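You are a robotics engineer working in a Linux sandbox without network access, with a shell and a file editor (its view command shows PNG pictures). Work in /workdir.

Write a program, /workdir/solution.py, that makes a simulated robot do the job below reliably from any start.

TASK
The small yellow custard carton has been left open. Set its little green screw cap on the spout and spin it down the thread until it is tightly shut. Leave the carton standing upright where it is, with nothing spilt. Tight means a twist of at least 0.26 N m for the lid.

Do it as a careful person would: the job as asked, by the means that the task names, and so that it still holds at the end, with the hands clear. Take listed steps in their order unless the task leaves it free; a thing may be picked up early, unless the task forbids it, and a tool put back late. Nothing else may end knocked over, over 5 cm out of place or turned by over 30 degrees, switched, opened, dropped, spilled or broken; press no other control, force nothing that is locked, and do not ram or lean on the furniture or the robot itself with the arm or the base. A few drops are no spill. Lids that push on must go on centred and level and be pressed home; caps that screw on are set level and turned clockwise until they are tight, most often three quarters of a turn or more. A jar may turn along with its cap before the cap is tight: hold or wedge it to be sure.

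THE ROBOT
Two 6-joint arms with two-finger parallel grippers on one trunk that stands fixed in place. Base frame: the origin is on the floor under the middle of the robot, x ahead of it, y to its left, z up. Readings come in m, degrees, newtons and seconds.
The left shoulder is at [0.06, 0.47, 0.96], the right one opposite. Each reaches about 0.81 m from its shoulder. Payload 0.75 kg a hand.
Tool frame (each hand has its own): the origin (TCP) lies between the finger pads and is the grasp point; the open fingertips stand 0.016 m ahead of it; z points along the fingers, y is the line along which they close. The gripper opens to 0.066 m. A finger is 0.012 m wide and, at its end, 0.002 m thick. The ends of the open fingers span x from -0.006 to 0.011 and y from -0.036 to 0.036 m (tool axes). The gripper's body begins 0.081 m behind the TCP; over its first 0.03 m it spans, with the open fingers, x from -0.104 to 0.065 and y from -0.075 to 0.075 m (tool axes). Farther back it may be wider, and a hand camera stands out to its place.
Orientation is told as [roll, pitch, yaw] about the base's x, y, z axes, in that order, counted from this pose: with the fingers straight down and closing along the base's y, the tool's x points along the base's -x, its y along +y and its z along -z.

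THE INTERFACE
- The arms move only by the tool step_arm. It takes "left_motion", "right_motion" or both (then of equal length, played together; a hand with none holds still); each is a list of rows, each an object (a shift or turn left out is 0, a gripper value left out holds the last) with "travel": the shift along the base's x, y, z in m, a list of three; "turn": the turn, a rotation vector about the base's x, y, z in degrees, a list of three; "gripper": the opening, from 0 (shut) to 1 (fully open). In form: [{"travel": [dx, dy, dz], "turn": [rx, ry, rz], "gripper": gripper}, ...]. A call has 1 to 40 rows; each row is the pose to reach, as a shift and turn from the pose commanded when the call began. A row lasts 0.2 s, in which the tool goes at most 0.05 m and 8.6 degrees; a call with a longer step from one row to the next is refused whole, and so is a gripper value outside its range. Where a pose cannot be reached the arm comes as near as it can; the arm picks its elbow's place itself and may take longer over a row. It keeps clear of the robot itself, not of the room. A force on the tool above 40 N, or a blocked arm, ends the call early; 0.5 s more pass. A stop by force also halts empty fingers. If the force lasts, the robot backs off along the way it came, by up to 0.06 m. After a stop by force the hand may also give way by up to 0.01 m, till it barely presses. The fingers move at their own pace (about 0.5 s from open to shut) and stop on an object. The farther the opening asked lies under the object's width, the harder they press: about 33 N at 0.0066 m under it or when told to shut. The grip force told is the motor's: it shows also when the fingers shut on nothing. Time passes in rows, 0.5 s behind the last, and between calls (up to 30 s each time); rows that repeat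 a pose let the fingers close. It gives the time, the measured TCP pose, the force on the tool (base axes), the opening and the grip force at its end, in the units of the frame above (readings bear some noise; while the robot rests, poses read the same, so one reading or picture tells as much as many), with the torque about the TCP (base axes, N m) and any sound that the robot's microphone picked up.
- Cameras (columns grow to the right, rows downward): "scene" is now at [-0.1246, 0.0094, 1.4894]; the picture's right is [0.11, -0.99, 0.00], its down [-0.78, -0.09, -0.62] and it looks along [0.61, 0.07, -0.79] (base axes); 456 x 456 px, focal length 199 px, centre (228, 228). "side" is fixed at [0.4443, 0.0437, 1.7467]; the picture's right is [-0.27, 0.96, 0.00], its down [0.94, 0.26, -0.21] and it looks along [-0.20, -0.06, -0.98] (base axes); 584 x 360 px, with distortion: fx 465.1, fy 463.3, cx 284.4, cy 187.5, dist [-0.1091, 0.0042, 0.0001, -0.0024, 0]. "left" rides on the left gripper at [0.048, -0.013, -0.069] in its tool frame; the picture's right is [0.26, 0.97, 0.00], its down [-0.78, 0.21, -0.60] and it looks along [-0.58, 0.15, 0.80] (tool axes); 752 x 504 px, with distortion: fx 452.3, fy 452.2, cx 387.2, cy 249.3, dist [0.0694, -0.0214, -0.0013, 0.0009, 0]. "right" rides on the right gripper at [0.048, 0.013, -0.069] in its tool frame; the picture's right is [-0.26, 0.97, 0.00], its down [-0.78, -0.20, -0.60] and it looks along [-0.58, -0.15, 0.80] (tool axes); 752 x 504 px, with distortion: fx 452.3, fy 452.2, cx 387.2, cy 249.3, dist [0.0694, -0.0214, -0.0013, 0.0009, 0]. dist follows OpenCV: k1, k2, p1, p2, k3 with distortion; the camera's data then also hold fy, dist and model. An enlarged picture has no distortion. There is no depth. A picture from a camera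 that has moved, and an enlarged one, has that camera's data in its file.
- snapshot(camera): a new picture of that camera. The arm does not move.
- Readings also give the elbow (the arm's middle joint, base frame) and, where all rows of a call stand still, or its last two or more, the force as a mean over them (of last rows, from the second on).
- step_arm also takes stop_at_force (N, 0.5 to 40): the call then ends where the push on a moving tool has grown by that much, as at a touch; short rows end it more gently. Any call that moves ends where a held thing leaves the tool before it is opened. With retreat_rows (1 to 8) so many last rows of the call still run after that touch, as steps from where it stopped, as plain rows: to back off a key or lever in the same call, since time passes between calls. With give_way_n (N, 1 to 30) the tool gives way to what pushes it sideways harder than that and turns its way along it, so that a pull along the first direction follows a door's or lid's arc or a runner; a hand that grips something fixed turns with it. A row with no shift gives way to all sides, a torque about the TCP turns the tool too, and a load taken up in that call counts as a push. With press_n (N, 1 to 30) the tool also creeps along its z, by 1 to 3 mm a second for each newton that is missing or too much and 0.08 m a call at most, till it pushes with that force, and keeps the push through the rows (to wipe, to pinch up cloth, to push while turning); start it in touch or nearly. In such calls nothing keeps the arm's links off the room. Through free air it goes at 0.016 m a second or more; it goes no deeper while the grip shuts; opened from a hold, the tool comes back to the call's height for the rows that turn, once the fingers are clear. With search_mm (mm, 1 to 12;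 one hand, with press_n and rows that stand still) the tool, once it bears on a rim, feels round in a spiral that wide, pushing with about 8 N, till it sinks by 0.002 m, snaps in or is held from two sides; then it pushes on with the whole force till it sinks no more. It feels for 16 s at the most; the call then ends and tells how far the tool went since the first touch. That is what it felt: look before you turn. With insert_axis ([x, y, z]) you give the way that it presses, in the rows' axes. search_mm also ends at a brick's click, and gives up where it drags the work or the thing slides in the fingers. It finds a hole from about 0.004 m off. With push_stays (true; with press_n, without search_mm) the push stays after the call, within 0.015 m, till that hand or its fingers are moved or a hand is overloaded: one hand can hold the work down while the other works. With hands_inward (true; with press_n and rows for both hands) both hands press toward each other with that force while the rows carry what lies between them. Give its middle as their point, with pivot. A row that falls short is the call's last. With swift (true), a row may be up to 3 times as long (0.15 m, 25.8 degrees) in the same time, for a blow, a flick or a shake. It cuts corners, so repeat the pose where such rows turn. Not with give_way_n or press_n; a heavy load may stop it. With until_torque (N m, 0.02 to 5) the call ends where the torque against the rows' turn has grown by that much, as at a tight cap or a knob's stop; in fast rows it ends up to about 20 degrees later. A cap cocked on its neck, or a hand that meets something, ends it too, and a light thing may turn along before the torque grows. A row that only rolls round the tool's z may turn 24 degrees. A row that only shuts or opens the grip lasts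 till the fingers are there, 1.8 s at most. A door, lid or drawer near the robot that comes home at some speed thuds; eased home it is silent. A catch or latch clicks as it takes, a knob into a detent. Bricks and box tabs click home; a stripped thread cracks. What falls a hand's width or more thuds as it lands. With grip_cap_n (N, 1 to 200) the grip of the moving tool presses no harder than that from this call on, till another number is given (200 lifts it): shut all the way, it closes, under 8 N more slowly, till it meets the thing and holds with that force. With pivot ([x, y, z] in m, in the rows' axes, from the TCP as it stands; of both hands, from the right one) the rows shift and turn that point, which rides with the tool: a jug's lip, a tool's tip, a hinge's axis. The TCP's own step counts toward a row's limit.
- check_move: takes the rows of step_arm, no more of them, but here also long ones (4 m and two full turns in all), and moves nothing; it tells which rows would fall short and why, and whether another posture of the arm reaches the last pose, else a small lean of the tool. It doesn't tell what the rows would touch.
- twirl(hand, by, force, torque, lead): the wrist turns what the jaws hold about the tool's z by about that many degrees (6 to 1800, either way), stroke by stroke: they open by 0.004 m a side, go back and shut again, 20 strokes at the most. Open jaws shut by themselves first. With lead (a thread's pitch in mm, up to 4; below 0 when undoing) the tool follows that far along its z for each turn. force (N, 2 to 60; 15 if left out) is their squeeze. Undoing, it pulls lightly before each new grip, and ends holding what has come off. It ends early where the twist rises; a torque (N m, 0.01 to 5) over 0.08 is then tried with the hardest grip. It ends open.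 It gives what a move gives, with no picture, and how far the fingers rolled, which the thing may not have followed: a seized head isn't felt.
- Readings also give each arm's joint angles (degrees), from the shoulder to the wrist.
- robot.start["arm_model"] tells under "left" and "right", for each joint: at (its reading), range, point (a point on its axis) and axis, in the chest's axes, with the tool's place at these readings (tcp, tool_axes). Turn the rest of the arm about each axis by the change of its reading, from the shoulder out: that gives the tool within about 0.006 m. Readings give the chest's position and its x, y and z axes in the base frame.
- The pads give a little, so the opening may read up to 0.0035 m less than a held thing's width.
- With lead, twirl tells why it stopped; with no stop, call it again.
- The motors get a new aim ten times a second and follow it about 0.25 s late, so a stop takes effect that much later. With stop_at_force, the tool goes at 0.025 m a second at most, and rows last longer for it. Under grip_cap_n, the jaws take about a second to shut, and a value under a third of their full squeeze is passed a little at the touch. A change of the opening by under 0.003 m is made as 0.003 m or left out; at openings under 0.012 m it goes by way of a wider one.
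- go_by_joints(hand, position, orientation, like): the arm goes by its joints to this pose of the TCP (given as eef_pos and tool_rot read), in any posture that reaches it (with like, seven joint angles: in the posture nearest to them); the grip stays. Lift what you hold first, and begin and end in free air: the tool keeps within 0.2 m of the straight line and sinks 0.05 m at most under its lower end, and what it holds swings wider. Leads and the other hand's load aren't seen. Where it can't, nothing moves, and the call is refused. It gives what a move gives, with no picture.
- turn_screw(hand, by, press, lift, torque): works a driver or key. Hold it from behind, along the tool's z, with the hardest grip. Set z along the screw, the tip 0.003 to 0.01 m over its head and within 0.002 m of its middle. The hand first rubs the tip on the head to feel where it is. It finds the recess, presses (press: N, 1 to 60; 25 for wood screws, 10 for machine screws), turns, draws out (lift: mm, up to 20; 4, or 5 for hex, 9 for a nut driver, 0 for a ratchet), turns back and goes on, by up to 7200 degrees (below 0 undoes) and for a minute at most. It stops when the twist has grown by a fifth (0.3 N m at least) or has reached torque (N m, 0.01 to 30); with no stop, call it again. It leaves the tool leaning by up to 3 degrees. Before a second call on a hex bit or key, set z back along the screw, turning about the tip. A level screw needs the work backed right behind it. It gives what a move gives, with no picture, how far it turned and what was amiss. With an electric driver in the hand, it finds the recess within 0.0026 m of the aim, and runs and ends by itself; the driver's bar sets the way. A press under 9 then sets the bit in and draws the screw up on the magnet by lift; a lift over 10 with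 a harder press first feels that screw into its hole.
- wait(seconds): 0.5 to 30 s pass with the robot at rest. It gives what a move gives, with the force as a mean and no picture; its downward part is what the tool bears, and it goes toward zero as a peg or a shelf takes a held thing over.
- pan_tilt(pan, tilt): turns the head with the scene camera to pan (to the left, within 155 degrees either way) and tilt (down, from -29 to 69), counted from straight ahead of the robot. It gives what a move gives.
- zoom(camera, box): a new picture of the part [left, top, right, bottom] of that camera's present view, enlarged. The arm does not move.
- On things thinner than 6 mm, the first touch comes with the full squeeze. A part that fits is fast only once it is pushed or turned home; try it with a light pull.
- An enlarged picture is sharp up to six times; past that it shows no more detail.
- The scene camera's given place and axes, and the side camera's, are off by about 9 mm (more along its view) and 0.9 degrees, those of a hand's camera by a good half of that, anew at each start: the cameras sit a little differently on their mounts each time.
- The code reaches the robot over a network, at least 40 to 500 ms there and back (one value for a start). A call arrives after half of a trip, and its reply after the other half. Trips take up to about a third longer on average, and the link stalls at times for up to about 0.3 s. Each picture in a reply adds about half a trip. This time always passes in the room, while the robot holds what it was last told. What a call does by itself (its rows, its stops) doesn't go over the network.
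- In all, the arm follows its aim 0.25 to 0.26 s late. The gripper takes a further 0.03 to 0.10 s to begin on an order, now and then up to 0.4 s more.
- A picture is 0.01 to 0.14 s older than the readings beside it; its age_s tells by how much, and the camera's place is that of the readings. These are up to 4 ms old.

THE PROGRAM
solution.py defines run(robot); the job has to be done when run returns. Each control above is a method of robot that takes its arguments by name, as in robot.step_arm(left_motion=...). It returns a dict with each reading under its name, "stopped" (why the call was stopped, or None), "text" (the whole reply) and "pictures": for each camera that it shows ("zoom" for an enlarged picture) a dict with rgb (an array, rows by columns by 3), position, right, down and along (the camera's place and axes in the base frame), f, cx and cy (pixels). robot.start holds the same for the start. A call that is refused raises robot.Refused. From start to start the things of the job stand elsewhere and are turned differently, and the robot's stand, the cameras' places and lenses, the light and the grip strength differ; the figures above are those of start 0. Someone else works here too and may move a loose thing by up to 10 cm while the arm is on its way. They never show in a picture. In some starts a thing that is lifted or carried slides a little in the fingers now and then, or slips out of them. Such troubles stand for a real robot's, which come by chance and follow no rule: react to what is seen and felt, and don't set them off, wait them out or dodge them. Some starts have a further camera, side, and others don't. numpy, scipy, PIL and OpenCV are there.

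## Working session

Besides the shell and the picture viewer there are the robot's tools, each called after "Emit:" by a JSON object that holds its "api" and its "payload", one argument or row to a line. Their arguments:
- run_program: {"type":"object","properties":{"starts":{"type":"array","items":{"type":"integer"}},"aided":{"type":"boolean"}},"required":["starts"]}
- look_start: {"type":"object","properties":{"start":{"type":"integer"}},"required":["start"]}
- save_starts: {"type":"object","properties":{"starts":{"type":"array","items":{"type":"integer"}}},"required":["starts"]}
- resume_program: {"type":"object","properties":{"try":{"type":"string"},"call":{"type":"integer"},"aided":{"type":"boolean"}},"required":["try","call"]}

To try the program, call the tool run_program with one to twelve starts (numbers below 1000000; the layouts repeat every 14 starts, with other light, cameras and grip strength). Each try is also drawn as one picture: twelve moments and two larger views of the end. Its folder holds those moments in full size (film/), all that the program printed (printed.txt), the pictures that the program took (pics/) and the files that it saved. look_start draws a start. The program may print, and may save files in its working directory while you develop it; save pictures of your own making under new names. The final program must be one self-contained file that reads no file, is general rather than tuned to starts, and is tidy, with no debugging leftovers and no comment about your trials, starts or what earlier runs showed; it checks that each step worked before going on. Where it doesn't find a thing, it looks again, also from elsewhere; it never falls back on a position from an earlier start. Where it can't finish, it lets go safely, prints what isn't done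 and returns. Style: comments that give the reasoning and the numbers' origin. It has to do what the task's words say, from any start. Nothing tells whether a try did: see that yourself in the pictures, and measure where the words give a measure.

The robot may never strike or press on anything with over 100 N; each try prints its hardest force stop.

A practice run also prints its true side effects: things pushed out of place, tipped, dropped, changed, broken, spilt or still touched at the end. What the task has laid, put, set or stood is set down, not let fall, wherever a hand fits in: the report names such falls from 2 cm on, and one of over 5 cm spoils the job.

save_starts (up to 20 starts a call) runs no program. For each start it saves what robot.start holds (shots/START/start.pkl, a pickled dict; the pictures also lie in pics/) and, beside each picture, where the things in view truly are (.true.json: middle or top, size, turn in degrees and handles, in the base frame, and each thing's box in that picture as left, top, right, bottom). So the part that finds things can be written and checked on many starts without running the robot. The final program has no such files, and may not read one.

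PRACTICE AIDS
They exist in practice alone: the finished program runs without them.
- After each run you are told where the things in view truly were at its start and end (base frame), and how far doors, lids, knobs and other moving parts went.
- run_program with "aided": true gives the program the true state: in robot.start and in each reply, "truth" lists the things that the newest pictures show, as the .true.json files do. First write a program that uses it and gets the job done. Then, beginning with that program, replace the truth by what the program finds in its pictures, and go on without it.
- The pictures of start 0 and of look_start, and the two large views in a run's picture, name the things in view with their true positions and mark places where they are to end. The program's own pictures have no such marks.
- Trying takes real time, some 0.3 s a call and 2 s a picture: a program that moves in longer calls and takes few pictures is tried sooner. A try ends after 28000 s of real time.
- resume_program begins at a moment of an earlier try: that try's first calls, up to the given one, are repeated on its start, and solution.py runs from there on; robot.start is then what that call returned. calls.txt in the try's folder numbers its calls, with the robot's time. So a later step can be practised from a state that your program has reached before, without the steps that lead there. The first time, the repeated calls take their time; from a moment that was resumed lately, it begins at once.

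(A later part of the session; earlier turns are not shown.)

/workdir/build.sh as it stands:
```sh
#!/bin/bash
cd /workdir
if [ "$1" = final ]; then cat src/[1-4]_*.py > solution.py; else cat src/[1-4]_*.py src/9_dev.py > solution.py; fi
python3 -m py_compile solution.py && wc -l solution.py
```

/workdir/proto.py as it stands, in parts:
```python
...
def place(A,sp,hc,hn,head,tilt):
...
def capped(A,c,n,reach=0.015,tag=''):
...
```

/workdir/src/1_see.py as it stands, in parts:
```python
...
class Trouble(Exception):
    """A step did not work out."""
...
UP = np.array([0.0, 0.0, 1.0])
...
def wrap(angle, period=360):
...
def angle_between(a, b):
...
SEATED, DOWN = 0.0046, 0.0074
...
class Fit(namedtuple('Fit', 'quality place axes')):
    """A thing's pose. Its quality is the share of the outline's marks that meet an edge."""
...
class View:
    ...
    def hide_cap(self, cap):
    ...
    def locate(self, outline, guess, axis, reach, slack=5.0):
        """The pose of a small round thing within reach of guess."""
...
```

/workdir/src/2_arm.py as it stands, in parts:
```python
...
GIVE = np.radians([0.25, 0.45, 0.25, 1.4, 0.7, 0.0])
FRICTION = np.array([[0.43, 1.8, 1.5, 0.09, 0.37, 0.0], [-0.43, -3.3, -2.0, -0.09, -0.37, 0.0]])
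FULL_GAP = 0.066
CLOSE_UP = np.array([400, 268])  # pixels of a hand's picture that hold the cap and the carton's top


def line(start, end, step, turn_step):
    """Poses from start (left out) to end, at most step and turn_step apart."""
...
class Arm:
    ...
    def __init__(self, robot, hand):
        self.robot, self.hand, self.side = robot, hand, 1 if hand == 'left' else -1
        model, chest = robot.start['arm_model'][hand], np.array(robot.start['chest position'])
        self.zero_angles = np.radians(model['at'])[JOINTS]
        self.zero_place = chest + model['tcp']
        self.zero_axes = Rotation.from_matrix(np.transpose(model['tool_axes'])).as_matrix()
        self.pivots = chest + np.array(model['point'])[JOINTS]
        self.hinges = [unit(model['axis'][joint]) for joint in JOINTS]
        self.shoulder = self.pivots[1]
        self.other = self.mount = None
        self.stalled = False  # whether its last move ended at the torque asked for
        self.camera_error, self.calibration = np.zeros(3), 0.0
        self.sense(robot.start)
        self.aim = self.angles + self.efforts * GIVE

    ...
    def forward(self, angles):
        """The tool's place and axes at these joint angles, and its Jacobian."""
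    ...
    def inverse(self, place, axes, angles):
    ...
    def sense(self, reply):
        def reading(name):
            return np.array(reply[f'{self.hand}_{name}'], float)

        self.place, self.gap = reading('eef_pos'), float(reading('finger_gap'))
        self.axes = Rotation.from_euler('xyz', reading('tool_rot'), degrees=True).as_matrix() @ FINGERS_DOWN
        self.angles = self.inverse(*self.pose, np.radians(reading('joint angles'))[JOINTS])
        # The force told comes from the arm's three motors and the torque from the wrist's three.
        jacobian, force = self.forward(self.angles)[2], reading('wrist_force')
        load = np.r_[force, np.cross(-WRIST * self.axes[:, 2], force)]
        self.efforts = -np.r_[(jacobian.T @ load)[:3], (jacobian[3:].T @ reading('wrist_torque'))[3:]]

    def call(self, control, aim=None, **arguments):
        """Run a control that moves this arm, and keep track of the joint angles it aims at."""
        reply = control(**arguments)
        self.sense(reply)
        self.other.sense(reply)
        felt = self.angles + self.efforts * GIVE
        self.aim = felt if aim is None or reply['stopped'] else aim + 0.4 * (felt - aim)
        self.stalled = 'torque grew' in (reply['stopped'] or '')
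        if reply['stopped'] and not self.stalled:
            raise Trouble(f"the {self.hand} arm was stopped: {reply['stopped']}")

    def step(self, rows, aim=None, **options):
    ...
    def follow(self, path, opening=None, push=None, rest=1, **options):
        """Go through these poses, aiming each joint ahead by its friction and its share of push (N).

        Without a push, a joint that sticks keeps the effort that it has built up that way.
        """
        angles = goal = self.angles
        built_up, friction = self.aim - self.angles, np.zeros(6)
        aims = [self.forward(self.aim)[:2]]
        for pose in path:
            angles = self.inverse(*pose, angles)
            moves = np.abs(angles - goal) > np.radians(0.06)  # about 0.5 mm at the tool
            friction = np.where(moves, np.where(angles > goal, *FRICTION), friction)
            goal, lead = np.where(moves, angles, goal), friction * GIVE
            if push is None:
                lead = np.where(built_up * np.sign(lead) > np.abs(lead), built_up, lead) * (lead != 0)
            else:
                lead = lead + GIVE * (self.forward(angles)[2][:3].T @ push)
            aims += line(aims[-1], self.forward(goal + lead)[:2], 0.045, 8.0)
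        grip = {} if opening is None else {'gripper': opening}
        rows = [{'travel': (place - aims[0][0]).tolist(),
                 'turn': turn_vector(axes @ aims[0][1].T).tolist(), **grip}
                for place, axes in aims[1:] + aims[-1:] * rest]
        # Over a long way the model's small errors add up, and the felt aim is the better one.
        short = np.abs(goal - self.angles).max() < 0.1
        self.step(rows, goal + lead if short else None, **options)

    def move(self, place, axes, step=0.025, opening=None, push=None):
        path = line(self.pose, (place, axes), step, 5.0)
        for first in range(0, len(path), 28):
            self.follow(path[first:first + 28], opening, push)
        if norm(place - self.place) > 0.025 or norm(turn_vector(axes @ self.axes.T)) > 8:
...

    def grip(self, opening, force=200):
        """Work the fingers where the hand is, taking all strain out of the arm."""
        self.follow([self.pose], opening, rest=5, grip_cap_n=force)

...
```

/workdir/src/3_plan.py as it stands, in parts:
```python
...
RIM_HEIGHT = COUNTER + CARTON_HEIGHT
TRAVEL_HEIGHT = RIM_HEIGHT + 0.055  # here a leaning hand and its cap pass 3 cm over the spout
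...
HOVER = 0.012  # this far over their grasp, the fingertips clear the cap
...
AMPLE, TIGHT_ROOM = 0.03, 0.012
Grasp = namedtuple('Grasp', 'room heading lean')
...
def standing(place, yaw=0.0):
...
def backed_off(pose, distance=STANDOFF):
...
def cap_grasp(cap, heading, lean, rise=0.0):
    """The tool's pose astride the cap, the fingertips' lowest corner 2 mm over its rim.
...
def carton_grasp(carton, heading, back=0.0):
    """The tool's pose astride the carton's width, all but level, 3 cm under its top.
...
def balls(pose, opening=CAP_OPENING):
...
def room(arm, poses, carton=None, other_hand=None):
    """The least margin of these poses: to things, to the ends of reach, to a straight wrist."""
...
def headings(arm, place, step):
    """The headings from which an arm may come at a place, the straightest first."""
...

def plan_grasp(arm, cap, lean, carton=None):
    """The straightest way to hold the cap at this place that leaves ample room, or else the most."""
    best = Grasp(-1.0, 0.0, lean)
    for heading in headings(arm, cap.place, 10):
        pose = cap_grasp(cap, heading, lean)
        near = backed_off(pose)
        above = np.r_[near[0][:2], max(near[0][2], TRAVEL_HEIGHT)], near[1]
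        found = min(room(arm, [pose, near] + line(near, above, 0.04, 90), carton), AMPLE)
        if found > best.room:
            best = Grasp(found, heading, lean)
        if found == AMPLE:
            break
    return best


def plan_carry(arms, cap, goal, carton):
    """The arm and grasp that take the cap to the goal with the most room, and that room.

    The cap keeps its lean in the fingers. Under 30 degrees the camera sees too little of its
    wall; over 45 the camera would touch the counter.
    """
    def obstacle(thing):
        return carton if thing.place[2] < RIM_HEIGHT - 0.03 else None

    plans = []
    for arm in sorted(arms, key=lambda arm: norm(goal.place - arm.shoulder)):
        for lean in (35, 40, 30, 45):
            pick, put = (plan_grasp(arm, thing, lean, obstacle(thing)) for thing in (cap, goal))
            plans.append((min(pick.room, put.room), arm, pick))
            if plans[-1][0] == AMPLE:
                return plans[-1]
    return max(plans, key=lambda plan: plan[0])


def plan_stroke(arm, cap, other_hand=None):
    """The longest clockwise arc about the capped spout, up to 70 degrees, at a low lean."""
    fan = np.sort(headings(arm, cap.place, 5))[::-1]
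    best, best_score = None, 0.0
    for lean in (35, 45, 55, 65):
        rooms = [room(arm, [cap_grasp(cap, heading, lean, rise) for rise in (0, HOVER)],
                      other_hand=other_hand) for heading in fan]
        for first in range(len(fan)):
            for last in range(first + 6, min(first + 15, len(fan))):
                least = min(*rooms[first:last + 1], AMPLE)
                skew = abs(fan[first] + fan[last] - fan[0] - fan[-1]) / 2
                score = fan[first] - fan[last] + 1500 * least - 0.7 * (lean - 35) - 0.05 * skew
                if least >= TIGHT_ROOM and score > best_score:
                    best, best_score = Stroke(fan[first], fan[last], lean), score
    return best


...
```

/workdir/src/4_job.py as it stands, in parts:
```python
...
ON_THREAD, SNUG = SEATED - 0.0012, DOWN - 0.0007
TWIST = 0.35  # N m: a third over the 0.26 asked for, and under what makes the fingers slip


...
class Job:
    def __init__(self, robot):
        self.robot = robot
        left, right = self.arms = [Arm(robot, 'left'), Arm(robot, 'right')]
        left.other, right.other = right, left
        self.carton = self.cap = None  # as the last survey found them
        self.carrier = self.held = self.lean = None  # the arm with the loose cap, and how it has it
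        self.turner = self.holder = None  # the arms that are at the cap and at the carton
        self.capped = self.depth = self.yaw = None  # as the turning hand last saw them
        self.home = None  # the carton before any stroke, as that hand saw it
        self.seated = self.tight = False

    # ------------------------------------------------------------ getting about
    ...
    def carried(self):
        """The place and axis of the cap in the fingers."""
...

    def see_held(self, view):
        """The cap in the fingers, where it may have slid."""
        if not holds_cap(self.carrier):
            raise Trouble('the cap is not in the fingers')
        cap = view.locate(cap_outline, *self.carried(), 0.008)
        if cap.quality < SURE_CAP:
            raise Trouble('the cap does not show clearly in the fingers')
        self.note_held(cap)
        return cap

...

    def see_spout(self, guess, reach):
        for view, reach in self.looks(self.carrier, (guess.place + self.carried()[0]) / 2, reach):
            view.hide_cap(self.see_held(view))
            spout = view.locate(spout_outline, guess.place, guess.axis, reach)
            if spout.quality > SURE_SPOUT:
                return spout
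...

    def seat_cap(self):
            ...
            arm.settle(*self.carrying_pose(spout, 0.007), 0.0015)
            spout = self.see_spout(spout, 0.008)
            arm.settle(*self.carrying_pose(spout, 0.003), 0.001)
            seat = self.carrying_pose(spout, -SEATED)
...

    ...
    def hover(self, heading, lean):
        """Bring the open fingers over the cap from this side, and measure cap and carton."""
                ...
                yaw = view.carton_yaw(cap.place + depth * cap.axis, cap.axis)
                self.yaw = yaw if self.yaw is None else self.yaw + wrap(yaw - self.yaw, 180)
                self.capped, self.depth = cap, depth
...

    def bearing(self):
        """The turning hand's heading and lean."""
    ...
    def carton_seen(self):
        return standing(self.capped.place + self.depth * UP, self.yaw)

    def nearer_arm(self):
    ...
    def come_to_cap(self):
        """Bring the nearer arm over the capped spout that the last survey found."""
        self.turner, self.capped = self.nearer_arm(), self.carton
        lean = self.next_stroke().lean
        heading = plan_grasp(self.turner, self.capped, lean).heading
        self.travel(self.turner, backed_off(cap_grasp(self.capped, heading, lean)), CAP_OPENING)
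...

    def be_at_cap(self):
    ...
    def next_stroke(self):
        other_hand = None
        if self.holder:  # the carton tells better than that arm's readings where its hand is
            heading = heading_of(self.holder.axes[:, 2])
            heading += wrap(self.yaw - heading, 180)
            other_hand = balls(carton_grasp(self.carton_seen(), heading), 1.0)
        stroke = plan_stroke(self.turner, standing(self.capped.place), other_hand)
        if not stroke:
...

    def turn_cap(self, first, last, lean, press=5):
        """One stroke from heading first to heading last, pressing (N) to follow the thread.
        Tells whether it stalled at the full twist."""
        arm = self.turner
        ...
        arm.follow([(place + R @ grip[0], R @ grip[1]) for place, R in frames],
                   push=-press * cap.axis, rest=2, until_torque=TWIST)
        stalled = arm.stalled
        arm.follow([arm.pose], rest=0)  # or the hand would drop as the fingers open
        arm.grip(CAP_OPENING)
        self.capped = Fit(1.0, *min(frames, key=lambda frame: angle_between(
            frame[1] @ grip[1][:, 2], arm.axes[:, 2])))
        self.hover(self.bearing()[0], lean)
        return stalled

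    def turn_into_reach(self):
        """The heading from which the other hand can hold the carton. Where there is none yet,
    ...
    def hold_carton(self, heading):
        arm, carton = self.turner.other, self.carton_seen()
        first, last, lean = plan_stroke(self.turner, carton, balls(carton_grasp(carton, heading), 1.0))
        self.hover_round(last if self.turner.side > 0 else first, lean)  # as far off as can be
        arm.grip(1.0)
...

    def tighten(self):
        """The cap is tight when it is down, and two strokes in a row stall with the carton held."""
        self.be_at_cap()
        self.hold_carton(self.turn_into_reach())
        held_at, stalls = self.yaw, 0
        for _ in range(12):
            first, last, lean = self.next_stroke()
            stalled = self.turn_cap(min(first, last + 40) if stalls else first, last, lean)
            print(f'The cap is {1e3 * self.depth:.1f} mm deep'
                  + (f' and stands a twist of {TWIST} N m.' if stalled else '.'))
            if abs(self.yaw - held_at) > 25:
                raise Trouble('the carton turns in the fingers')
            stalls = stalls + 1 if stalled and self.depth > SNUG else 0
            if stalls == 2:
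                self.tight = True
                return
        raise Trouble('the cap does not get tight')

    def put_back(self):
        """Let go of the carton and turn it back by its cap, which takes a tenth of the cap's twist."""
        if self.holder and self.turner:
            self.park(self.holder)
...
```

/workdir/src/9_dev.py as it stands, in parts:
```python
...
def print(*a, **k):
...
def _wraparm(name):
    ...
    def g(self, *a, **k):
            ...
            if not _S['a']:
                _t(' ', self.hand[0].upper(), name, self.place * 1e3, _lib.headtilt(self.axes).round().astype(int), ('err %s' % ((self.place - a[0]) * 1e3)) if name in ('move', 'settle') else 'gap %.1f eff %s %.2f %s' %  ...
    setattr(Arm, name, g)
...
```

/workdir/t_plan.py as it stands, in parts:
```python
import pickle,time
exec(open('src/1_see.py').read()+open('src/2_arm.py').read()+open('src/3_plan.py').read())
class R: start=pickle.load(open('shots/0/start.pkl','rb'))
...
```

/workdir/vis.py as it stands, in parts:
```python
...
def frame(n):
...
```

```bash
cd /workdir; python3 - <<'E'
def edit(p,pairs):
    s=open(p).read()
    for a,b in pairs:
        if isinstance(a,tuple): a=s[s.index(a[0]):s.index(a[1])]
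        assert s.count(a)==1,(s.count(a),a); s=s.replace(a,b)
    open(p,'w').write(s)
edit('src/2_arm.py',[
('''FRICTION = np.array([[0.43, 1.8, 1.5, 0.09, 0.37, 0.0], [-0.43, -3.3, -2.0, -0.09, -0.37, 0.0]])
''','''FRICTION = np.array([[0.43, 1.8, 1.5, 0.09, 0.33, 0.0], [0.43, 3.1, 2.0, 0.09, 0.33, 0.0]])
'''),
('''        self.stalled = False  # whether its last move ended at the torque asked for
''','''        self.lags = FRICTION * GIVE
'''),
('''        self.efforts = -np.r_[(jacobian.T @ load)[:3], (jacobian[3:].T @ reading('wrist_torque'))[3:]]
''','''        self.torque = reading('wrist_torque')
        self.efforts = -np.r_[(jacobian.T @ load)[:3], (jacobian[3:].T @ self.torque)[3:]]
'''),
('''        self.stalled = 'torque grew' in (reply['stopped'] or '')
        if reply['stopped'] and not self.stalled:
''','''        if reply['stopped']:
'''),
(("        built_up, friction = self.aim","        grip = {} if opening"),'''        built_up, way = self.aim - self.angles, np.zeros(6)
        aims = [self.forward(self.aim)[:2]]
        for pose in path:
            angles = self.inverse(*pose, angles)
            moves = np.abs(angles - goal) > np.radians(0.06)  # about 0.5 mm at the tool
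            way, goal = np.where(moves, np.sign(angles - goal), way), np.where(moves, angles, goal)
            lag = np.where(way > 0, *self.lags)
            if push is None:
                lead = way * np.maximum(lag, way * built_up)
            else:
                lead = way * lag + GIVE * (self.forward(angles)[2][:3].T @ push)
            aims += line(aims[-1], self.forward(goal + lead)[:2], 0.045, 8.0)
'''),
('''        self.step(rows, goal + lead if short else None, **options)
''','''        self.step(rows, goal + lead if short else None, **options)
        if short and push is None:  # friction varies with the load, so overshoots are learnt from
            overshoot = way * (self.angles - goal) * (lag > way * built_up)
            self.lags = np.clip(self.lags - 0.2 * overshoot * [way > 0, way < 0],
                                0.6 * FRICTION * GIVE, 1.3 * FRICTION * GIVE)
'''),
('''    def grip(self, opening, force=200):''','''    def grip(self, opening, force=GRIP):'''),
('''FULL_GAP = 0.066
''','''FULL_GAP = 0.066
# The pads slip round the cap at 0.017 N m for each newton of grip. So this grip is a clutch that
# lets through 0.45 N m, and a grip of only 20 N still gives a third more than is asked for.
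GRIP = 27
'''),
])
edit('src/3_plan.py',[
(("def plan_grasp(","def plan_carry("),'''def way_out(pose):
    """Poses along the way from a grasp back and up to the travelling height."""
    near = backed_off(pose)
    above = np.r_[near[0][:2], max(near[0][2], TRAVEL_HEIGHT)], near[1]
    return [pose, near] + line(near, above, 0.04, 90)


def plan_grasp(arm, cap, lean, carton=None):
    """The straightest way to hold the cap at this place that leaves ample room, or else the most."""
    best = Grasp(-1.0, 0.0, lean)
    for heading in headings(arm, cap.place, 10):
        found = min(room(arm, way_out(cap_grasp(cap, heading, lean)), carton), AMPLE)
        if found > best.room:
            best = Grasp(found, heading, lean)
        if found == AMPLE:
            break
    return best


'''),
('''def plan_stroke(arm, cap, other_hand=None):
    """The longest clockwise arc about the capped spout, up to 70 degrees, at a low lean."""
    fan = np.sort(headings(arm, cap.place, 5))[::-1]
''','''def plan_stroke(arm, carton, other_hand=None):
    """The longest clockwise arc about the capped spout, up to 70 degrees, at a low lean."""
    cap = standing(carton.place - SEATED * UP)
    fan = np.sort(headings(arm, cap.place, 5))[::-1]
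'''),
('''        rooms = [room(arm, [cap_grasp(cap, heading, lean, rise) for rise in (0, HOVER)],
                      other_hand=other_hand) for heading in fan]
''','''        rooms = [room(arm, way_out(cap_grasp(cap, heading, lean)), other_hand=other_hand)
                 for heading in fan]
'''),
])
edit('src/4_job.py',[
('''TWIST = 0.35  # N m: a third over the 0.26 asked for, and under what makes the fingers slip
''','''TIGHT = 0.26  # N m
'''),
('''        self.seated = self.tight = False
''','''        self.drag = 0.35  # N m: the least twist read in a stroke, which is the wrist's own friction
        self.seated = self.tight = False
'''),
('''    def see_held(self, view):
        """The cap in the fingers, where it may have slid."""''','''    def see_held(self, view, slack=5.0):
        """The cap in the fingers, where it may have slid, or tipped by some degrees of slack."""'''),
("view.locate(cap_outline, *self.carried(), 0.008)","view.locate(cap_outline, *self.carried(), 0.008, slack)"),
("    def see_spout(self, guess, reach):","    def see_spout(self, guess, reach, slack=5.0):"),
("view.hide_cap(self.see_held(view))","view.hide_cap(self.see_held(view, slack))"),
("            spout = self.see_spout(spout, 0.008)\n","            spout = self.see_spout(spout, 0.008, 0.2)  # this close, it misleads about the cap's tilt\n"),
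('''        return standing(self.capped.place + self.depth * UP, self.yaw)
''','''        return standing([*self.capped.place[:2], RIM_HEIGHT], self.yaw)
'''),
('''        other_hand = None
''','''        carton, other_hand = self.carton_seen(), None
'''),
("balls(carton_grasp(self.carton_seen(), heading), 1.0)\n        stroke = plan_stroke(self.turner, standing(self.capped.place), other_hand)","balls(carton_grasp(carton, heading), 1.0)\n        stroke = plan_stroke(self.turner, carton, other_hand)"),
('''        self.capped = self.depth = self.yaw = None  # as the turning hand last saw them
''','''        self.capped = self.depth = self.yaw = None  # cap and carton as the turning hand last saw them
'''),
('''        self.turner, self.capped = self.nearer_arm(), self.carton
''','''        self.turner, self.capped = self.nearer_arm(), self.carton
        self.yaw = self.yaw or self.carton.yaw
'''),
('''        Tells whether it stalled at the full twist."""''','''        Gives the twist (N m) felt at its end."""'''),
('''                   push=-press * cap.axis, rest=2, until_torque=TWIST)
        stalled = arm.stalled
''','''                   push=-press * cap.axis, rest=2)
        twist = abs(arm.torque @ cap.axis)
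        self.drag = min(self.drag, twist)
'''),
('''        self.capped = Fit(1.0, *min(frames, key=lambda frame: angle_between(
            frame[1] @ grip[1][:, 2], arm.axes[:, 2])))
        self.hover(self.bearing()[0], lean)
        return stalled
''','''        self.capped = Fit(1.0, *arc[-1])
        self.hover(last, lean)
        return twist - self.drag
'''),
(("    def tighten(self):","    def put_back(self):"),'''    def tighten(self):
        """Turn on with the carton held until the cap is down, and the fingers slip round it.

        A snug cap has 63 degrees to go, or 108 if the picture errs; the rest is the arms' give.
        """
        self.be_at_cap()
        self.hold_carton(self.turn_into_reach())
        held_at, past_snug = self.yaw, 0
        for _ in range(14):
            first, last, lean = self.next_stroke()
            past_snug = past_snug + first - last if self.depth > SNUG else 0
            twist = self.turn_cap(first, last, lean)
            print(f'The cap is {1e3 * self.depth:.1f} mm deep and takes a twist of {twist:.2f} N m.')
            if abs(self.yaw - held_at) > 25:
                raise Trouble('the carton turns in the fingers')
            if past_snug > 125 and self.depth > SNUG and twist > TIGHT:
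                self.tight = True
                return
        raise Trouble('the cap does not get tight')

'''),
])
s=open('src/9_dev.py').read().replace("('STALL ' if self.stalled else '') + ","'tz %.2f ' % self.torque[2] + "); open('src/9_dev.py','w').write(s)
E
./build.sh; python3 t_plan.py
```

```text
1391 solution.py
0 0.030 left pick -16 lean 45 put -46 stroke -11 -81 35 HHHHHHHHHHHHH..... 163 None 0.1 0.9
1 0.026 right pick 6 lean 45 put 43 stroke 68 -2 55 ........HHHHHHHH.. 173 None 0.2 1.6
2 0.030 left pick -26 lean 45 put -44 stroke -9 -79 35 HHHHHHHHHHHH...... 89 (89, array([ -9., -79.,  35.])) 0.1 1.0
3 0.030 left pick -58 lean 45 put -41 stroke -6 -76 35 .HHHHHHHHHHH...... 117 None 0.1 0.8
4 0.030 left pick -36 lean 40 put -43 stroke -8 -78 35 HHHHHHHHHHHH...... 98 (98, array([ -8., -78.,  35.])) 0.1 1.0
5 0.030 left pick -58 lean 45 put -39 stroke -4 -74 35 ..HHHHHHHHH....... 127 None 0.1 0.7
6 0.030 left pick -46 lean 35 put -43 stroke -8 -78 35 ..HHHHHHHHHH...... 132 None 0.1 1.2
7 0.030 left pick -53 lean 35 put -40 stroke -5 -75 35 ..HHHHHHHHHH...... 179 None 0.1 0.7
8 0.030 left pick -58 lean 45 put -37 stroke -2 -72 35 ...HHHHHHHH....... 7 None 0.1 0.6
9 0.024 left pick -70 lean 45 put 4 stroke 14 -56 55 ....HHHHHH........ 98 None 0.1 1.0
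10 0.012 left pick -10 lean 45 put -42 stroke -7 -77 35 .HHHHHHHHHHH...... 57 (57, array([-17., -87.,  35.])) 0.2 1.0
11 0.030 left pick -53 lean 35 put -39 stroke -4 -74 35 ..HHHHHHHHH....... 176 None 0.1 0.7
12 0.030 right pick 50 lean 35 put 57 stroke -15 -85 35 HHHHHHHHHHHHHH...H 164 (-6, array([ -60., -115.,   35.])) 0.1 1.2
13 0.030 left pick -58 lean 45 put -33 stroke 22 -48 45 ....HHHHH......... 40 (45, array([-23., -73.,  55.])) 0.1 0.8
```

```bash
cd /workdir; python3 - <<'E'
p='src/4_job.py'; s=open(p).read()
def rep(a,b):
    global s
    assert s.count(a)==1,(s.count(a),a); s=s.replace(a,b)
rep("        self.yaw = self.yaw or self.carton.yaw\n","")
rep("        self.capped = self.depth = self.yaw = None  # cap and carton as the turning hand last saw them\n","        self.capped, self.depth, self.yaw = None, 0.0, 0.0  # as the turning hand last saw them\n")
rep("self.yaw = yaw if self.yaw is None else self.yaw + wrap(yaw - self.yaw, 180)","self.yaw += wrap(yaw - self.yaw, 180)")
open(p,'w').write(s)
E
./build.sh
```

```text
1390 solution.py
```

Emit:
{"api": "run_program", "payload": {
  "starts": [27,21,29,30,33,36,37,38,40,41],
  "aided": true
}}

```text
start 27: the program ran to its end; ended at 279 s after 176 calls; force stops 0; side effects: none; picture: runs/026_start27/film.png
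truly, at the start (base frame, m): custard carton middle [0.528, 0.161, 0.956], turned 40.0 degrees; lid middle [0.41, -0.1, 0.895], turned 90.0 degrees; mug middle [0.609, 0.013, 1.294], turned -122.0 degrees; soup bowl middle [0.664, -0.157, 1.281], turned -89.0 degrees; apple middle [0.66, -0.05, 0.92], turned 140.0 degrees; apple middle [0.66, -0.15, 0.923], turned -170.0 degrees; fruit bowl middle [0.55, 0.45, 0.932], turned 90.0 degrees
truly, at the end (base frame, m): custard carton middle [0.527, 0.161, 0.956], turned 42.0 degrees; fruit bowl middle [0.55, 0.45, 0.932], turned 90.0 degrees; lid middle [0.527, 0.161, 1.021], turned -149.0 degrees; mug middle [0.613, 0.345, 1.294], turned -120.0 degrees; soup bowl middle [0.668, -0.358, 1.281], turned -90.0 degrees; mug middle [0.61, 0.181, 1.294], turned -129.0 degrees; dresser top drawer middle [0.482, -0.342, 0.739], slid to 0.0 (shut 0.0, open 0.3); cake plate middle [0.681, 0.572, 1.26], turned -81.0 degrees; cake plate middle [0.681, 0.572, 1.269], turned -58.0 degrees; cake plate middle [0.681, 0.572, 1.279], turned -35.0 degrees; cake plate middle [0.681, 0.572, 1.288], turned -12.0 degrees; apple middle [0.66, -0.25, 0.92], turned -120.0 degrees; cake plate middle [0.681, 0.572, 1.297], turned 11.0 degrees
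truly, parts that move: dresser top drawer slides from 0 (shut) to 300 (open) mm: 0 at the start, 0 to 0 on the way, 0 at the end; dresser third drawer slides from 0 (shut) to 300 (open) mm: 0 at the start, 0 to 0 on the way, 0 at the end
The cap sits 4.7 mm deep on the spout.
The cap is 6.0 mm deep and takes a twist of 0.08 N m.
The cap is 5.5 mm deep and takes a twist of 0.04 N m.
The cap is 6.0 mm deep and takes a twist of 0.00 N m.
The cap is 7.4 mm deep and takes a twist of 0.05 N m.
The cap is 6.8 mm deep and takes a twist of 0.08 N m.
The cap is 7.3 mm deep and takes a twist of 0.32 N m.
The cap is 7.5 mm deep and takes a twist of 0.46 N m.
The carton is tightly shut.

start 21: the program ran to its end; ended at 288 s after 208 calls; force stops 0; side effects: none; picture: runs/026_start21/film.png
truly, at the start (base frame, m): custard carton middle [0.393, 0.188, 0.956], turned -1.0 degrees; lid middle [0.41, 0.0, 0.895], turned 90.0 degrees; mug middle [0.609, 0.113, 1.294], turned -122.0 degrees; mug middle [0.61, 0.281, 1.294], turned -129.0 degrees; soup bowl middle [0.668, -0.258, 1.281], turned -90.0 degrees; apple middle [0.66, 0.15, 0.92], turned 90.0 degrees; mug middle [0.613, 0.445, 1.294], turned -120.0 degrees
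truly, at the end (base frame, m): custard carton middle [0.39, 0.192, 0.956], turned -2.0 degrees; lid middle [0.39, 0.192, 1.021], turned -168.0 degrees; fruit bowl middle [0.55, 0.55, 0.932], turned 90.0 degrees; mug middle [0.613, 0.445, 1.294], turned -120.0 degrees; mug middle [0.61, 0.281, 1.294], turned -129.0 degrees; soup bowl middle [0.668, -0.258, 1.281], turned -90.0 degrees
truly, parts that move: dresser top drawer slides from 0 (shut) to 300 (open) mm: 0 at the start, 0 to 0 on the way, 0 at the end; dresser third drawer slides from 0 (shut) to 300 (open) mm: 0 at the start, 0 to 0 on the way, 0 at the end
The cap sits 4.7 mm deep on the spout.
The cap is 7.7 mm deep and takes a twist of 0.56 N m.
The cap is 7.6 mm deep and takes a twist of 0.58 N m.
The carton is tightly shut.

start 29: the program ran to its end; ended at 364 s after 228 calls; force stops 0; side effects: none; picture: runs/026_start29/film.png
truly, at the start (base frame, m): custard carton middle [0.527, -0.032, 0.956], turned 173.0 degrees; lid middle [0.46, -0.05, 0.895], turned 90.0 degrees; mug middle [0.659, 0.063, 1.294], turned -122.0 degrees; mug middle [0.66, 0.231, 1.294], turned -129.0 degrees
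truly, at the end (base frame, m): custard carton middle [0.528, -0.044, 0.956], turned 173.0 degrees; fruit bowl middle [0.6, 0.5, 0.932], turned 90.0 degrees; mug middle [0.663, 0.395, 1.294], turned -120.0 degrees; mug middle [0.66, 0.231, 1.294], turned -129.0 degrees
truly, parts that move: dresser top drawer slides from 0 (shut) to 300 (open) mm: 0 at the start, 0 to 0 on the way, 0 at the end; dresser third drawer slides from 0 (shut) to 300 (open) mm: 0 at the start, 0 to 0 on the way, 0 at the end
The cap sits 4.6 mm deep on the spout.
The cap is 7.5 mm deep and takes a twist of 0.28 N m.
The cap is 7.6 mm deep and takes a twist of 0.35 N m.
The cap is 7.6 mm deep and takes a twist of 0.42 N m.
The cap is 7.6 mm deep and takes a twist of 0.30 N m.
The carton is tightly shut.

start 30: the program ran to its end; ended at 193 s after 142 calls; force stops 0; side effects: none; picture: runs/026_start30/film.png
truly, at the start (base frame, m): custard carton middle [0.439, 0.1, 0.956], turned 89.0 degrees; lid middle [0.41, -0.05, 0.895], turned 90.0 degrees; mug middle [0.61, 0.232, 1.294], turned -129.0 degrees; mug middle [0.609, 0.063, 1.294], turned -122.0 degrees; soup bowl middle [0.665, -0.107, 1.281], turned -89.0 degrees; mug middle [0.613, 0.395, 1.294], turned -120.0 degrees; apple middle [0.66, -0.1, 0.923], turned -170.0 degrees; apple middle [0.66, 0.0, 0.92], turned 140.0 degrees; apple middle [0.66, -0.2, 0.92], turned -120.0 degrees
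truly, at the end (base frame, m): custard carton middle [0.439, 0.101, 0.956], turned 89.0 degrees; fruit bowl middle [0.55, 0.5, 0.932], turned 90.0 degrees; mug middle [0.613, 0.395, 1.294], turned -120.0 degrees; lid middle [0.439, 0.101, 1.021], turned 152.0 degrees; mug middle [0.61, 0.232, 1.294], turned -129.0 degrees; soup bowl middle [0.668, -0.308, 1.281], turned -90.0 degrees; dresser top drawer middle [0.482, -0.292, 0.739], slid to 0.0 (shut 0.0, open 0.3)
truly, parts that move: dresser top drawer slides from 0 (shut) to 300 (open) mm: 0 at the start, 0 to 0 on the way, 0 at the end; dresser third drawer slides from 0 (shut) to 300 (open) mm: 0 at the start, 0 to 0 on the way, 0 at the end
The cap sits 4.7 mm deep on the spout.
The cap is 5.4 mm deep and takes a twist of 0.00 N m.
The cap is 6.4 mm deep and takes a twist of 0.06 N m.
The cap is 6.9 mm deep and takes a twist of 0.02 N m.
The cap is 7.5 mm deep and takes a twist of 0.52 N m.
The cap is 7.5 mm deep and takes a twist of 0.60 N m.
The carton is tightly shut.

start 33: the program ran to its end; ended at 253 s after 187 calls; force stops 0; side effects: none; picture: runs/026_start33/film.png
truly, at the start (base frame, m): custard carton middle [0.437, 0.167, 0.956], turned 127.0 degrees; lid middle [0.41, -0.1, 0.895], turned 90.0 degrees; mug middle [0.61, 0.181, 1.294], turned -129.0 degrees; mug middle [0.609, 0.013, 1.294], turned -122.0 degrees; mug middle [0.613, 0.345, 1.294], turned -120.0 degrees; soup bowl middle [0.664, -0.157, 1.281], turned -89.0 degrees; fruit bowl middle [0.55, 0.45, 0.932], turned 90.0 degrees; apple middle [0.66, -0.05, 0.92], turned 140.0 degrees; apple middle [0.66, -0.15, 0.923], turned -170.0 degrees; apple middle [0.66, 0.05, 0.92], turned 90.0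 degrees
truly, at the end (base frame, m): custard carton middle [0.428, 0.169, 0.956], turned 125.0 degrees; lid middle [0.428, 0.169, 1.021], turned -174.0 degrees; fruit bowl middle [0.55, 0.45, 0.932], turned 90.0 degrees; mug middle [0.613, 0.345, 1.294], turned -120.0 degrees; soup bowl middle [0.668, -0.358, 1.281], turned -90.0 degrees; mug middle [0.61, 0.181, 1.294], turned -129.0 degrees; dresser top drawer middle [0.482, -0.342, 0.739], slid to 0.0 (shut 0.0, open 0.3); cake plate middle [0.681, 0.572, 1.26], turned -81.0 degrees; cake plate middle [0.681, 0.572, 1.269], turned -58.0 degrees; cake plate middle [0.681, 0.572, 1.279], turned -35.0 degrees; cake plate middle [0.681, 0.572, 1.288], turned -12.0 degrees; apple middle [0.66, -0.25, 0.92], turned -120.0 degrees; cake plate middle [0.681, 0.572, 1.297], turned 11.0 degrees
truly, parts that move: dresser top drawer slides from 0 (shut) to 300 (open) mm: 0 at the start, 0 to 0 on the way, 0 at the end; dresser third drawer slides from 0 (shut) to 300 (open) mm: 0 at the start, 0 to 0 on the way, 0 at the end
The cap sits 4.5 mm deep on the spout.
The cap is 7.2 mm deep and takes a twist of 0.03 N m.
The cap is 7.5 mm deep and takes a twist of 0.53 N m.
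The cap is 7.5 mm deep and takes a twist of 0.39 N m.
The carton is tightly shut.

start 36: the program ran to its end; ended at 308 s after 205 calls; force stops 0; side effects: none; picture: runs/026_start36/film.png
truly, at the start (base frame, m): custard carton middle [0.426, 0.192, 0.956], turned -173.0 degrees; mug middle [0.61, 0.181, 1.294], turned -129.0 degrees; mug middle [0.613, 0.345, 1.294], turned -120.0 degrees; fruit bowl middle [0.55, 0.45, 0.932], turned 90.0 degrees; soup bowl middle [0.668, -0.358, 1.281], turned -90.0 degrees; mug middle [0.609, 0.013, 1.294], turned -122.0 degrees; lid middle [0.41, -0.1, 0.895], turned 90.0 degrees; mug middle [0.727, 0.349, 1.294], turned -126.0 degrees
truly, at the end (base frame, m): custard carton middle [0.425, 0.193, 0.956], turned -171.0 degrees; lid middle [0.425, 0.194, 1.021], turned -171.0 degrees; fruit bowl middle [0.55, 0.45, 0.932], turned 90.0 degrees; mug middle [0.613, 0.345, 1.294], turned -120.0 degrees; soup bowl middle [0.668, -0.358, 1.281], turned -90.0 degrees; mug middle [0.61, 0.181, 1.294], turned -129.0 degrees; dresser top drawer middle [0.482, -0.342, 0.739], slid to 0.0 (shut 0.0, open 0.3); cake plate middle [0.681, 0.572, 1.26], turned -81.0 degrees; cake plate middle [0.681, 0.572, 1.269], turned -58.0 degrees; cake plate middle [0.681, 0.572, 1.279], turned -35.0 degrees; cake plate middle [0.681, 0.572, 1.288], turned -12.0 degrees; apple middle [0.66, -0.25, 0.92], turned -120.0 degrees; cake plate middle [0.681, 0.572, 1.297], turned 11.0 degrees
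truly, parts that move: dresser top drawer slides from 0 (shut) to 300 (open) mm: 0 at the start, 0 to 0 on the way, 0 at the end; dresser third drawer slides from 0 (shut) to 300 (open) mm: 0 at the start, 0 to 0 on the way, 0 at the end
The cap sits 4.6 mm deep on the spout.
The cap is 7.7 mm deep and takes a twist of 0.58 N m.
The cap is 7.6 mm deep and takes a twist of 0.51 N m.
The carton is tightly shut.

start 37: the program ran to its end; ended at 361 s after 219 calls; force stops 0; side effects: none; picture: runs/026_start37/film.png
truly, at the start (base frame, m): custard carton middle [0.544, 0.113, 0.956], turned -82.0 degrees; lid middle [0.41, 0.05, 0.895], turned 90.0 degrees; mug middle [0.609, 0.163, 1.294], turned -122.0 degrees; mug middle [0.61, 0.332, 1.294], turned -129.0 degrees; apple middle [0.66, 0.2, 0.92], turned 90.0 degrees; apple middle [0.66, 0.1, 0.92], turned 140.0 degrees; soup bowl middle [0.664, -0.007, 1.281], turned -89.0 degrees; apple middle [0.66, -0.1, 0.92], turned -120.0 degrees; soup bowl middle [0.668, -0.208, 1.281], turned -90.0 degrees; apple middle [0.66, 0.0, 0.923], turned -170.0 degrees
truly, at the end (base frame, m): custard carton middle [0.541, 0.108, 0.956], turned -79.0 degrees; mug middle [0.61, 0.332, 1.294], turned -129.0 degrees; mug middle [0.613, 0.495, 1.294], turned -120.0 degrees; fruit bowl middle [0.55, 0.6, 0.932], turned 90.0 degrees; lid middle [0.541, 0.108, 1.021], turned -140.0 degrees; mug middle [0.609, 0.163, 1.294], turned -122.0 degrees
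truly, parts that move: dresser top drawer slides from 0 (shut) to 300 (open) mm: 0 at the start, 0 to 0 on the way, 0 at the end; dresser third drawer slides from 0 (shut) to 300 (open) mm: 0 at the start, 0 to 0 on the way, 0 at the end
The cap sits 4.5 mm deep on the spout.
The cap is 6.0 mm deep and takes a twist of 0.00 N m.
The cap is 6.7 mm deep and takes a twist of 0.17 N m.
The cap is 7.4 mm deep and takes a twist of 0.16 N m.
The cap is 7.5 mm deep and takes a twist of 0.74 N m.
The cap is 7.5 mm deep and takes a twist of 0.77 N m.
The carton is tightly shut.

start 38: the program ran to its end; ended at 140 s after 93 calls; force stops 0; side effects: none; picture: runs/026_start38/film.png
truly, at the start (base frame, m): custard carton middle [0.448, 0.122, 0.956], turned 57.0 degrees; lid middle [0.46, 0.0, 0.895], turned 90.0 degrees; mug middle [0.659, 0.113, 1.294], turned -122.0 degrees; mug middle [0.66, 0.281, 1.294], turned -129.0 degrees
truly, at the end (base frame, m): custard carton middle [0.448, 0.122, 0.956], turned 57.0 degrees; fruit bowl middle [0.6, 0.55, 0.932], turned 90.0 degrees; mug middle [0.663, 0.445, 1.294], turned -120.0 degrees; mug middle [0.66, 0.281, 1.294], turned -129.0 degrees
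truly, parts that move: dresser top drawer slides from 0 (shut) to 300 (open) mm: 0 at the start, 0 to 0 on the way, 0 at the end; dresser third drawer slides from 0 (shut) to 300 (open) mm: 0 at the start, 0 to 0 on the way, 0 at the end
Trouble: the spout is not where it was.
Trouble: the spout is not where it was.
Trouble: the spout is not where it was.
Trouble: the spout is not where it was.
Trouble: the spout is not where it was.
Trouble: the spout is not where it was.
Not done: the cap is not on the spout.

start 40: the program ran to its end; ended at 354 s after 196 calls; force stops 0; side effects: none; picture: runs/026_start40/film.png
truly, at the start (base frame, m): custard carton middle [0.405, 0.054, 0.956], turned -16.0 degrees; lid middle [0.41, -0.05, 0.895], turned 90.0 degrees; mug middle [0.609, 0.063, 1.294], turned -122.0 degrees; mug middle [0.61, 0.232, 1.294], turned -129.0 degrees; soup bowl middle [0.665, -0.107, 1.281], turned -89.0 degrees; apple middle [0.66, -0.1, 0.923], turned -170.0 degrees; apple middle [0.66, 0.0, 0.92], turned 140.0 degrees; apple middle [0.66, 0.1, 0.92], turned 90.0 degrees
truly, at the end (base frame, m): custard carton middle [0.406, 0.053, 0.956], turned -10.0 degrees; fruit bowl middle [0.55, 0.5, 0.932], turned 90.0 degrees; mug middle [0.613, 0.395, 1.294], turned -120.0 degrees; lid middle [0.406, 0.053, 1.021], turned -150.0 degrees; mug middle [0.61, 0.232, 1.294], turned -129.0 degrees; soup bowl middle [0.668, -0.308, 1.281], turned -90.0 degrees; dresser top drawer middle [0.482, -0.292, 0.739], slid to 0.0 (shut 0.0, open 0.3)
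truly, parts that move: dresser top drawer slides from 0 (shut) to 300 (open) mm: 0 at the start, 0 to 0 on the way, 0 at the end; dresser third drawer slides from 0 (shut) to 300 (open) mm: 0 at the start, 0 to 0 on the way, 0 at the end
The cap sits 4.6 mm deep on the spout.
The cap is 5.2 mm deep and takes a twist of 0.00 N m.
The cap is 5.8 mm deep and takes a twist of 0.04 N m.
The cap is 6.4 mm deep and takes a twist of 0.03 N m.
The cap is 7.0 mm deep and takes a twist of 0.05 N m.
The cap is 7.5 mm deep and takes a twist of 0.48 N m.
The cap is 7.5 mm deep and takes a twist of 0.49 N m.
The cap is 7.6 mm deep and takes a twist of 0.52 N m.
The carton is tightly shut.

start 41: the program ran to its end; ended at 282 s after 210 calls; force stops 0; side effects: none; picture: runs/026_start41/film.png
truly, at the start (base frame, m): custard carton middle [0.528, 0.161, 0.956], turned 40.0 degrees; lid middle [0.41, -0.1, 0.895], turned 90.0 degrees; mug middle [0.609, 0.013, 1.294], turned -122.0 degrees; soup bowl middle [0.664, -0.157, 1.281], turned -89.0 degrees; apple middle [0.66, -0.05, 0.92], turned 140.0 degrees; apple middle [0.66, -0.15, 0.923], turned -170.0 degrees; fruit bowl middle [0.55, 0.45, 0.932], turned 90.0 degrees; apple middle [0.66, 0.05, 0.92], turned 90.0 degrees
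truly, at the end (base frame, m): custard carton middle [0.528, 0.161, 0.956], turned 41.0 degrees; fruit bowl middle [0.55, 0.45, 0.932], turned 90.0 degrees; mug middle [0.613, 0.345, 1.294], turned -120.0 degrees; lid middle [0.528, 0.161, 1.021], turned -154.0 degrees; soup bowl middle [0.668, -0.358, 1.281], turned -90.0 degrees; mug middle [0.61, 0.181, 1.294], turned -129.0 degrees; dresser top drawer middle [0.482, -0.342, 0.739], slid to 0.0 (shut 0.0, open 0.3); cake plate middle [0.681, 0.572, 1.26], turned -81.0 degrees; cake plate middle [0.681, 0.572, 1.269], turned -58.0 degrees; cake plate middle [0.681, 0.572, 1.279], turned -35.0 degrees; cake plate middle [0.681, 0.572, 1.288], turned -12.0 degrees; apple middle [0.66, -0.25, 0.92], turned -120.0 degrees; cake plate middle [0.681, 0.572, 1.297], turned 11.0 degrees
truly, parts that move: dresser top drawer slides from 0 (shut) to 300 (open) mm: 0 at the start, 0 to 0 on the way, 0 at the end; dresser third drawer slides from 0 (shut) to 300 (open) mm: 0 at the start, 0 to 0 on the way, 0 at the end
The cap sits 4.6 mm deep on the spout.
The cap is 4.9 mm deep and takes a twist of 0.06 N m.
The cap is 5.5 mm deep and takes a twist of 0.00 N m.
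The cap is 6.1 mm deep and takes a twist of 0.02 N m.
The cap is 6.6 mm deep and takes a twist of 0.00 N m.
The cap is 7.0 mm deep and takes a twist of 0.04 N m.
The cap is 7.5 mm deep and takes a twist of 0.43 N m.
The cap is 7.6 mm deep and takes a twist of 0.49 N m.
The cap is 7.6 mm deep and takes a twist of 0.42 N m.
The carton is tightly shut.
```

```bash
cd /workdir; python3 sumry.py 026 | cut -c1-230; sed -n 1,75p runs/026_start38/trace.txt | cut -c1-150 | grep -v " move " | tail -34;  grep locate_capped runs/026_start27/trace.txt | cut -c1-130 | awk '{print $1,$3,$(NF-15),$(NF-14),$(NF-13)}' | tr '\n' ';'
```

```text
026_start21 calls 209 turned 269.0 carton moved 5 (max 13) yaw -1 tilt 3 strokes 9 minq [[0.79, 0.83], [0.77, 0.78], [0.57, 0.58], [0.69, 0.87]] grip 28.4 []
026_start27 calls 177 turned 265.0 carton moved 1 (max 2) yaw 2 tilt 1 strokes 7 minq [[0.85, 0.85], [0.71, 0.74], [0.42, 0.46], [0.75, 0.85]] grip 26.3 []
026_start29 calls 229 turned 271.0 carton moved 12 (max 12) yaw 0 tilt 3 strokes 9 minq [[0.85, 0.85], [0.71, 0.75], [0.44, 0.45], [0.92, 0.93]] grip 17.8 []
026_start30 calls 143 turned 271.0 carton moved 1 (max 2) yaw 0 tilt 1 strokes 5 minq [[0.8, 0.81], [0.76, 0.8], [0.54, 0.55], [0.71, 0.88]] grip 26.2 []
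026_start33 calls 188 turned 284.0 carton moved 9 (max 14) yaw -2 tilt 2 strokes 7 minq [[0.9, 0.93], [0.79, 0.8], [0.51, 0.52], [0.58, 0.71]] grip 27.4 []
026_start36 calls 206 turned 284.0 carton moved 1 (max 8) yaw 2 tilt 2 strokes 9 minq [[0.82, 0.89], [0.69, 0.76], [0.49, 0.51], [0.59, 0.68]] grip 25.4 []
026_start37 calls 220 turned 271.0 carton moved 6 (max 9) yaw 3 tilt 1 strokes 7 minq [[0.75, 0.9], [0.79, 0.8], [0.43, 0.47], [0.7, 0.89]] grip 28.7 []
026_start38 calls 94 turned 0 carton moved 0 (max 0) yaw 0 tilt 0 strokes 0 minq [[0.85, 0.86], [0.11, 0.13], [], [0.75, 0.75]] grip 26.5 [('27', 'the spout is not where it was.'), ('38', 'the spout is not where it was.'), ('49', 
026_start40 calls 197 turned 271.0 carton moved 1 (max 2) yaw 6 tilt 1 strokes 7 minq [[0.68, 0.88], [0.12, 0.73], [0.52, 0.56], [0.73, 0.75]] grip 26.5 []
026_start41 calls 211 turned 270.0 carton moved 0 (max 1) yaw 1 tilt 1 strokes 8 minq [[0.76, 0.86], [0.78, 0.81], [0.44, 0.48], [0.76, 0.82]] grip 30.0 []
34     cap_outline q0.91 [ 411.6  151.3 1059.1] [-0.6  0.3]   lid [ 413  159 1062] y44 t5 cus [448 122 956] y57 t0
34     spout_outline q0.41 [ 454.4  108.3 1022.1] [-2.6 -1.1]   lid [ 413  159 1062] y44 t5 cus [448 122 956] y57 t0
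35   L settle [ 397.7  163.1 1079.4] [-42  46   0] err [-0.4 -0.8  1.9]
36     cap_outline q0.94 [ 400.2  161.3 1061.3] [-0.7  0.3]   lid [ 401  168 1063] y44 t5 cus [448 122 956] y57 t0
36     spout_outline q0.42 [ 455.1  107.1 1022.5] [-2.6 -1.3]   lid [ 401  168 1063] y44 t5 cus [448 122 956] y57 t0
37   L settle [ 385.4  174.1 1078.6] [-42  46   0] err [-1.6  0.1  1.1]
38     cap_outline q0.94 [ 387.7  172.1 1060.9] [-0.6  0.2]   lid [ 389  179 1063] y44 t5 cus [448 122 956] y57 t0
38     spout_outline q0.17 [458.9  80.1 992.7] [ 2.9 -6. ]   lid [ 389  179 1063] y44 t5 cus [448 122 956] y57 t0
38 >>> Trouble: the spout is not where it was.
38 == survey
41     locate_carton q0.76 [ 452.9  130.8 1011.3] [ 0.5 -0.3] yaw 59  lid [ 295  416 1114] y65 t20 cus [448 122 956] y57 t0
41 == seat_cap
45     cap_outline q0.97 [ 411.8  151.5 1055.7] [ 1.7 -1.5]   lid [ 413  158 1058] y40 t7 cus [448 122 956] y57 t0
45     spout_outline q0.39 [ 454.6  108.4 1021.9] [-1.1 -2.5]   lid [ 413  158 1058] y40 t7 cus [448 122 956] y57 t0
46   L settle [ 397.9  163.3 1078.5] [-42  46   0] err [-1.   0.1  1.2]
47     cap_outline q0.90 [ 399.5  161.7 1056.6] [ 1.7 -1.5]   lid [ 401  168 1059] y40 t7 cus [448 122 956] y57 t0
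47     spout_outline q0.14 [ 484.4  146.4 1019.9] [-0.2 -2.7]   lid [ 401  168 1059] y40 t7 cus [448 122 956] y57 t0
48   L settle [ 386.9  172.7 1079. ] [-42  46   0] err [-1.  -0.7  1.7]
49     cap_outline q0.95 [ 389.   171.  1057.3] [ 1.6 -1.2]   lid [ 390  177 1059] y40 t6 cus [448 122 956] y57 t0
49     spout_outline q0.11 [ 442.   126.2 1020. ] [ 5.9 -2.7]   lid [ 390  177 1059] y40 t6 cus [448 122 956] y57 t0
49 >>> Trouble: the spout is not where it was.
49 == survey
52     locate_carton q0.75 [ 452.7  130.8 1011.4] [ 0.5 -0.3] yaw 59  lid [ 295  417 1112] y63 t23 cus [448 122 956] y57 t0
52 == seat_cap
54     cap_outline q0.85 [ 413.   151.6 1048.5] [ 0.5 -0.4]   lid [ 415  159 1050] y41 t6 cus [448 122 956] y57 t0
54     spout_outline q0.33 [ 447.   113.3 1026.6] [ 0.3 -4.6]   lid [ 415  159 1050] y41 t6 cus [448 122 956] y57 t0
55   L settle [ 398.8  163.  1072. ] [-42  47   1] err [-0.5 -0.8  2.2]
56     cap_outline q0.95 [ 400.6  161.5 1050.2] [ 0.4 -0.9]   lid [ 403  169 1052] y41 t5 cus [448 122 956] y57 t0
56     spout_outline q0.14 [454.2  78.6 993.4] [ 2.8 -1.1]   lid [ 403  169 1052] y41 t5 cus [448 122 956] y57 t0
57   L settle [ 388.4  173.3 1072.6] [-43  47   1] err [ 0.3 -0.5  2.8]
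58     cap_outline q0.95 [ 390.3  171.6 1051.3] [ 0.4 -0.8]   lid [ 392  179 1053] y40 t5 cus [448 122 956] y57 t0
58     spout_outline q0.17 [459.9  73.  991.9] [ 1.4 -3.8]   lid [ 392  179 1053] y40 t5 cus [448 122 956] y57 t0
58 >>> Trouble: the spout is not where it was.
58 == survey
29 q0.57 -1.1] depth 4.5;33 q0.65 -1.6] depth 4.7;35 q0.58 -0.6] depth 4.4;37 q0.54 ] depth 4.5;54 q0.47 -0.2] depth 4.5;56 q0.53 -0.4] depth 4.5;58 q0.53 -1.6] depth 4.5;68 q0.49 1.7] depth 6.0;70 q0.46 0.9] depth 6.0;72 q0.46 -0.9] depth 5.0;74 q0.54 -1.2] depth 5.1;84 q0.49 -0.4] depth 5.5;86 q0.52 -0.8] depth 5.3;88 q0.56 -0.6] depth 6.0;105 q0.54 -0.5] depth 6.0;107 q0.57 -0.8] depth 6.1;109 q0.51 -0.7] depth 6.7;122 q0.50 1.3] depth 7.4;124 q0.51 1.7] depth 7.4;126 q0.42 1.1] depth 7.4;128 q0.61 -1.2] depth 6.4;138 q0.56 0.2] depth 6.8;140 q0.60 ] depth 6.9;142 q0.59 -1.3] depth 6.8;154 q0.51 0.1] depth 7.3;156 q0.57 -0.1] depth 7.3;158 q0.58 -1.3] depth 7.3;170 q0.53 0.1] depth 7.5;
```

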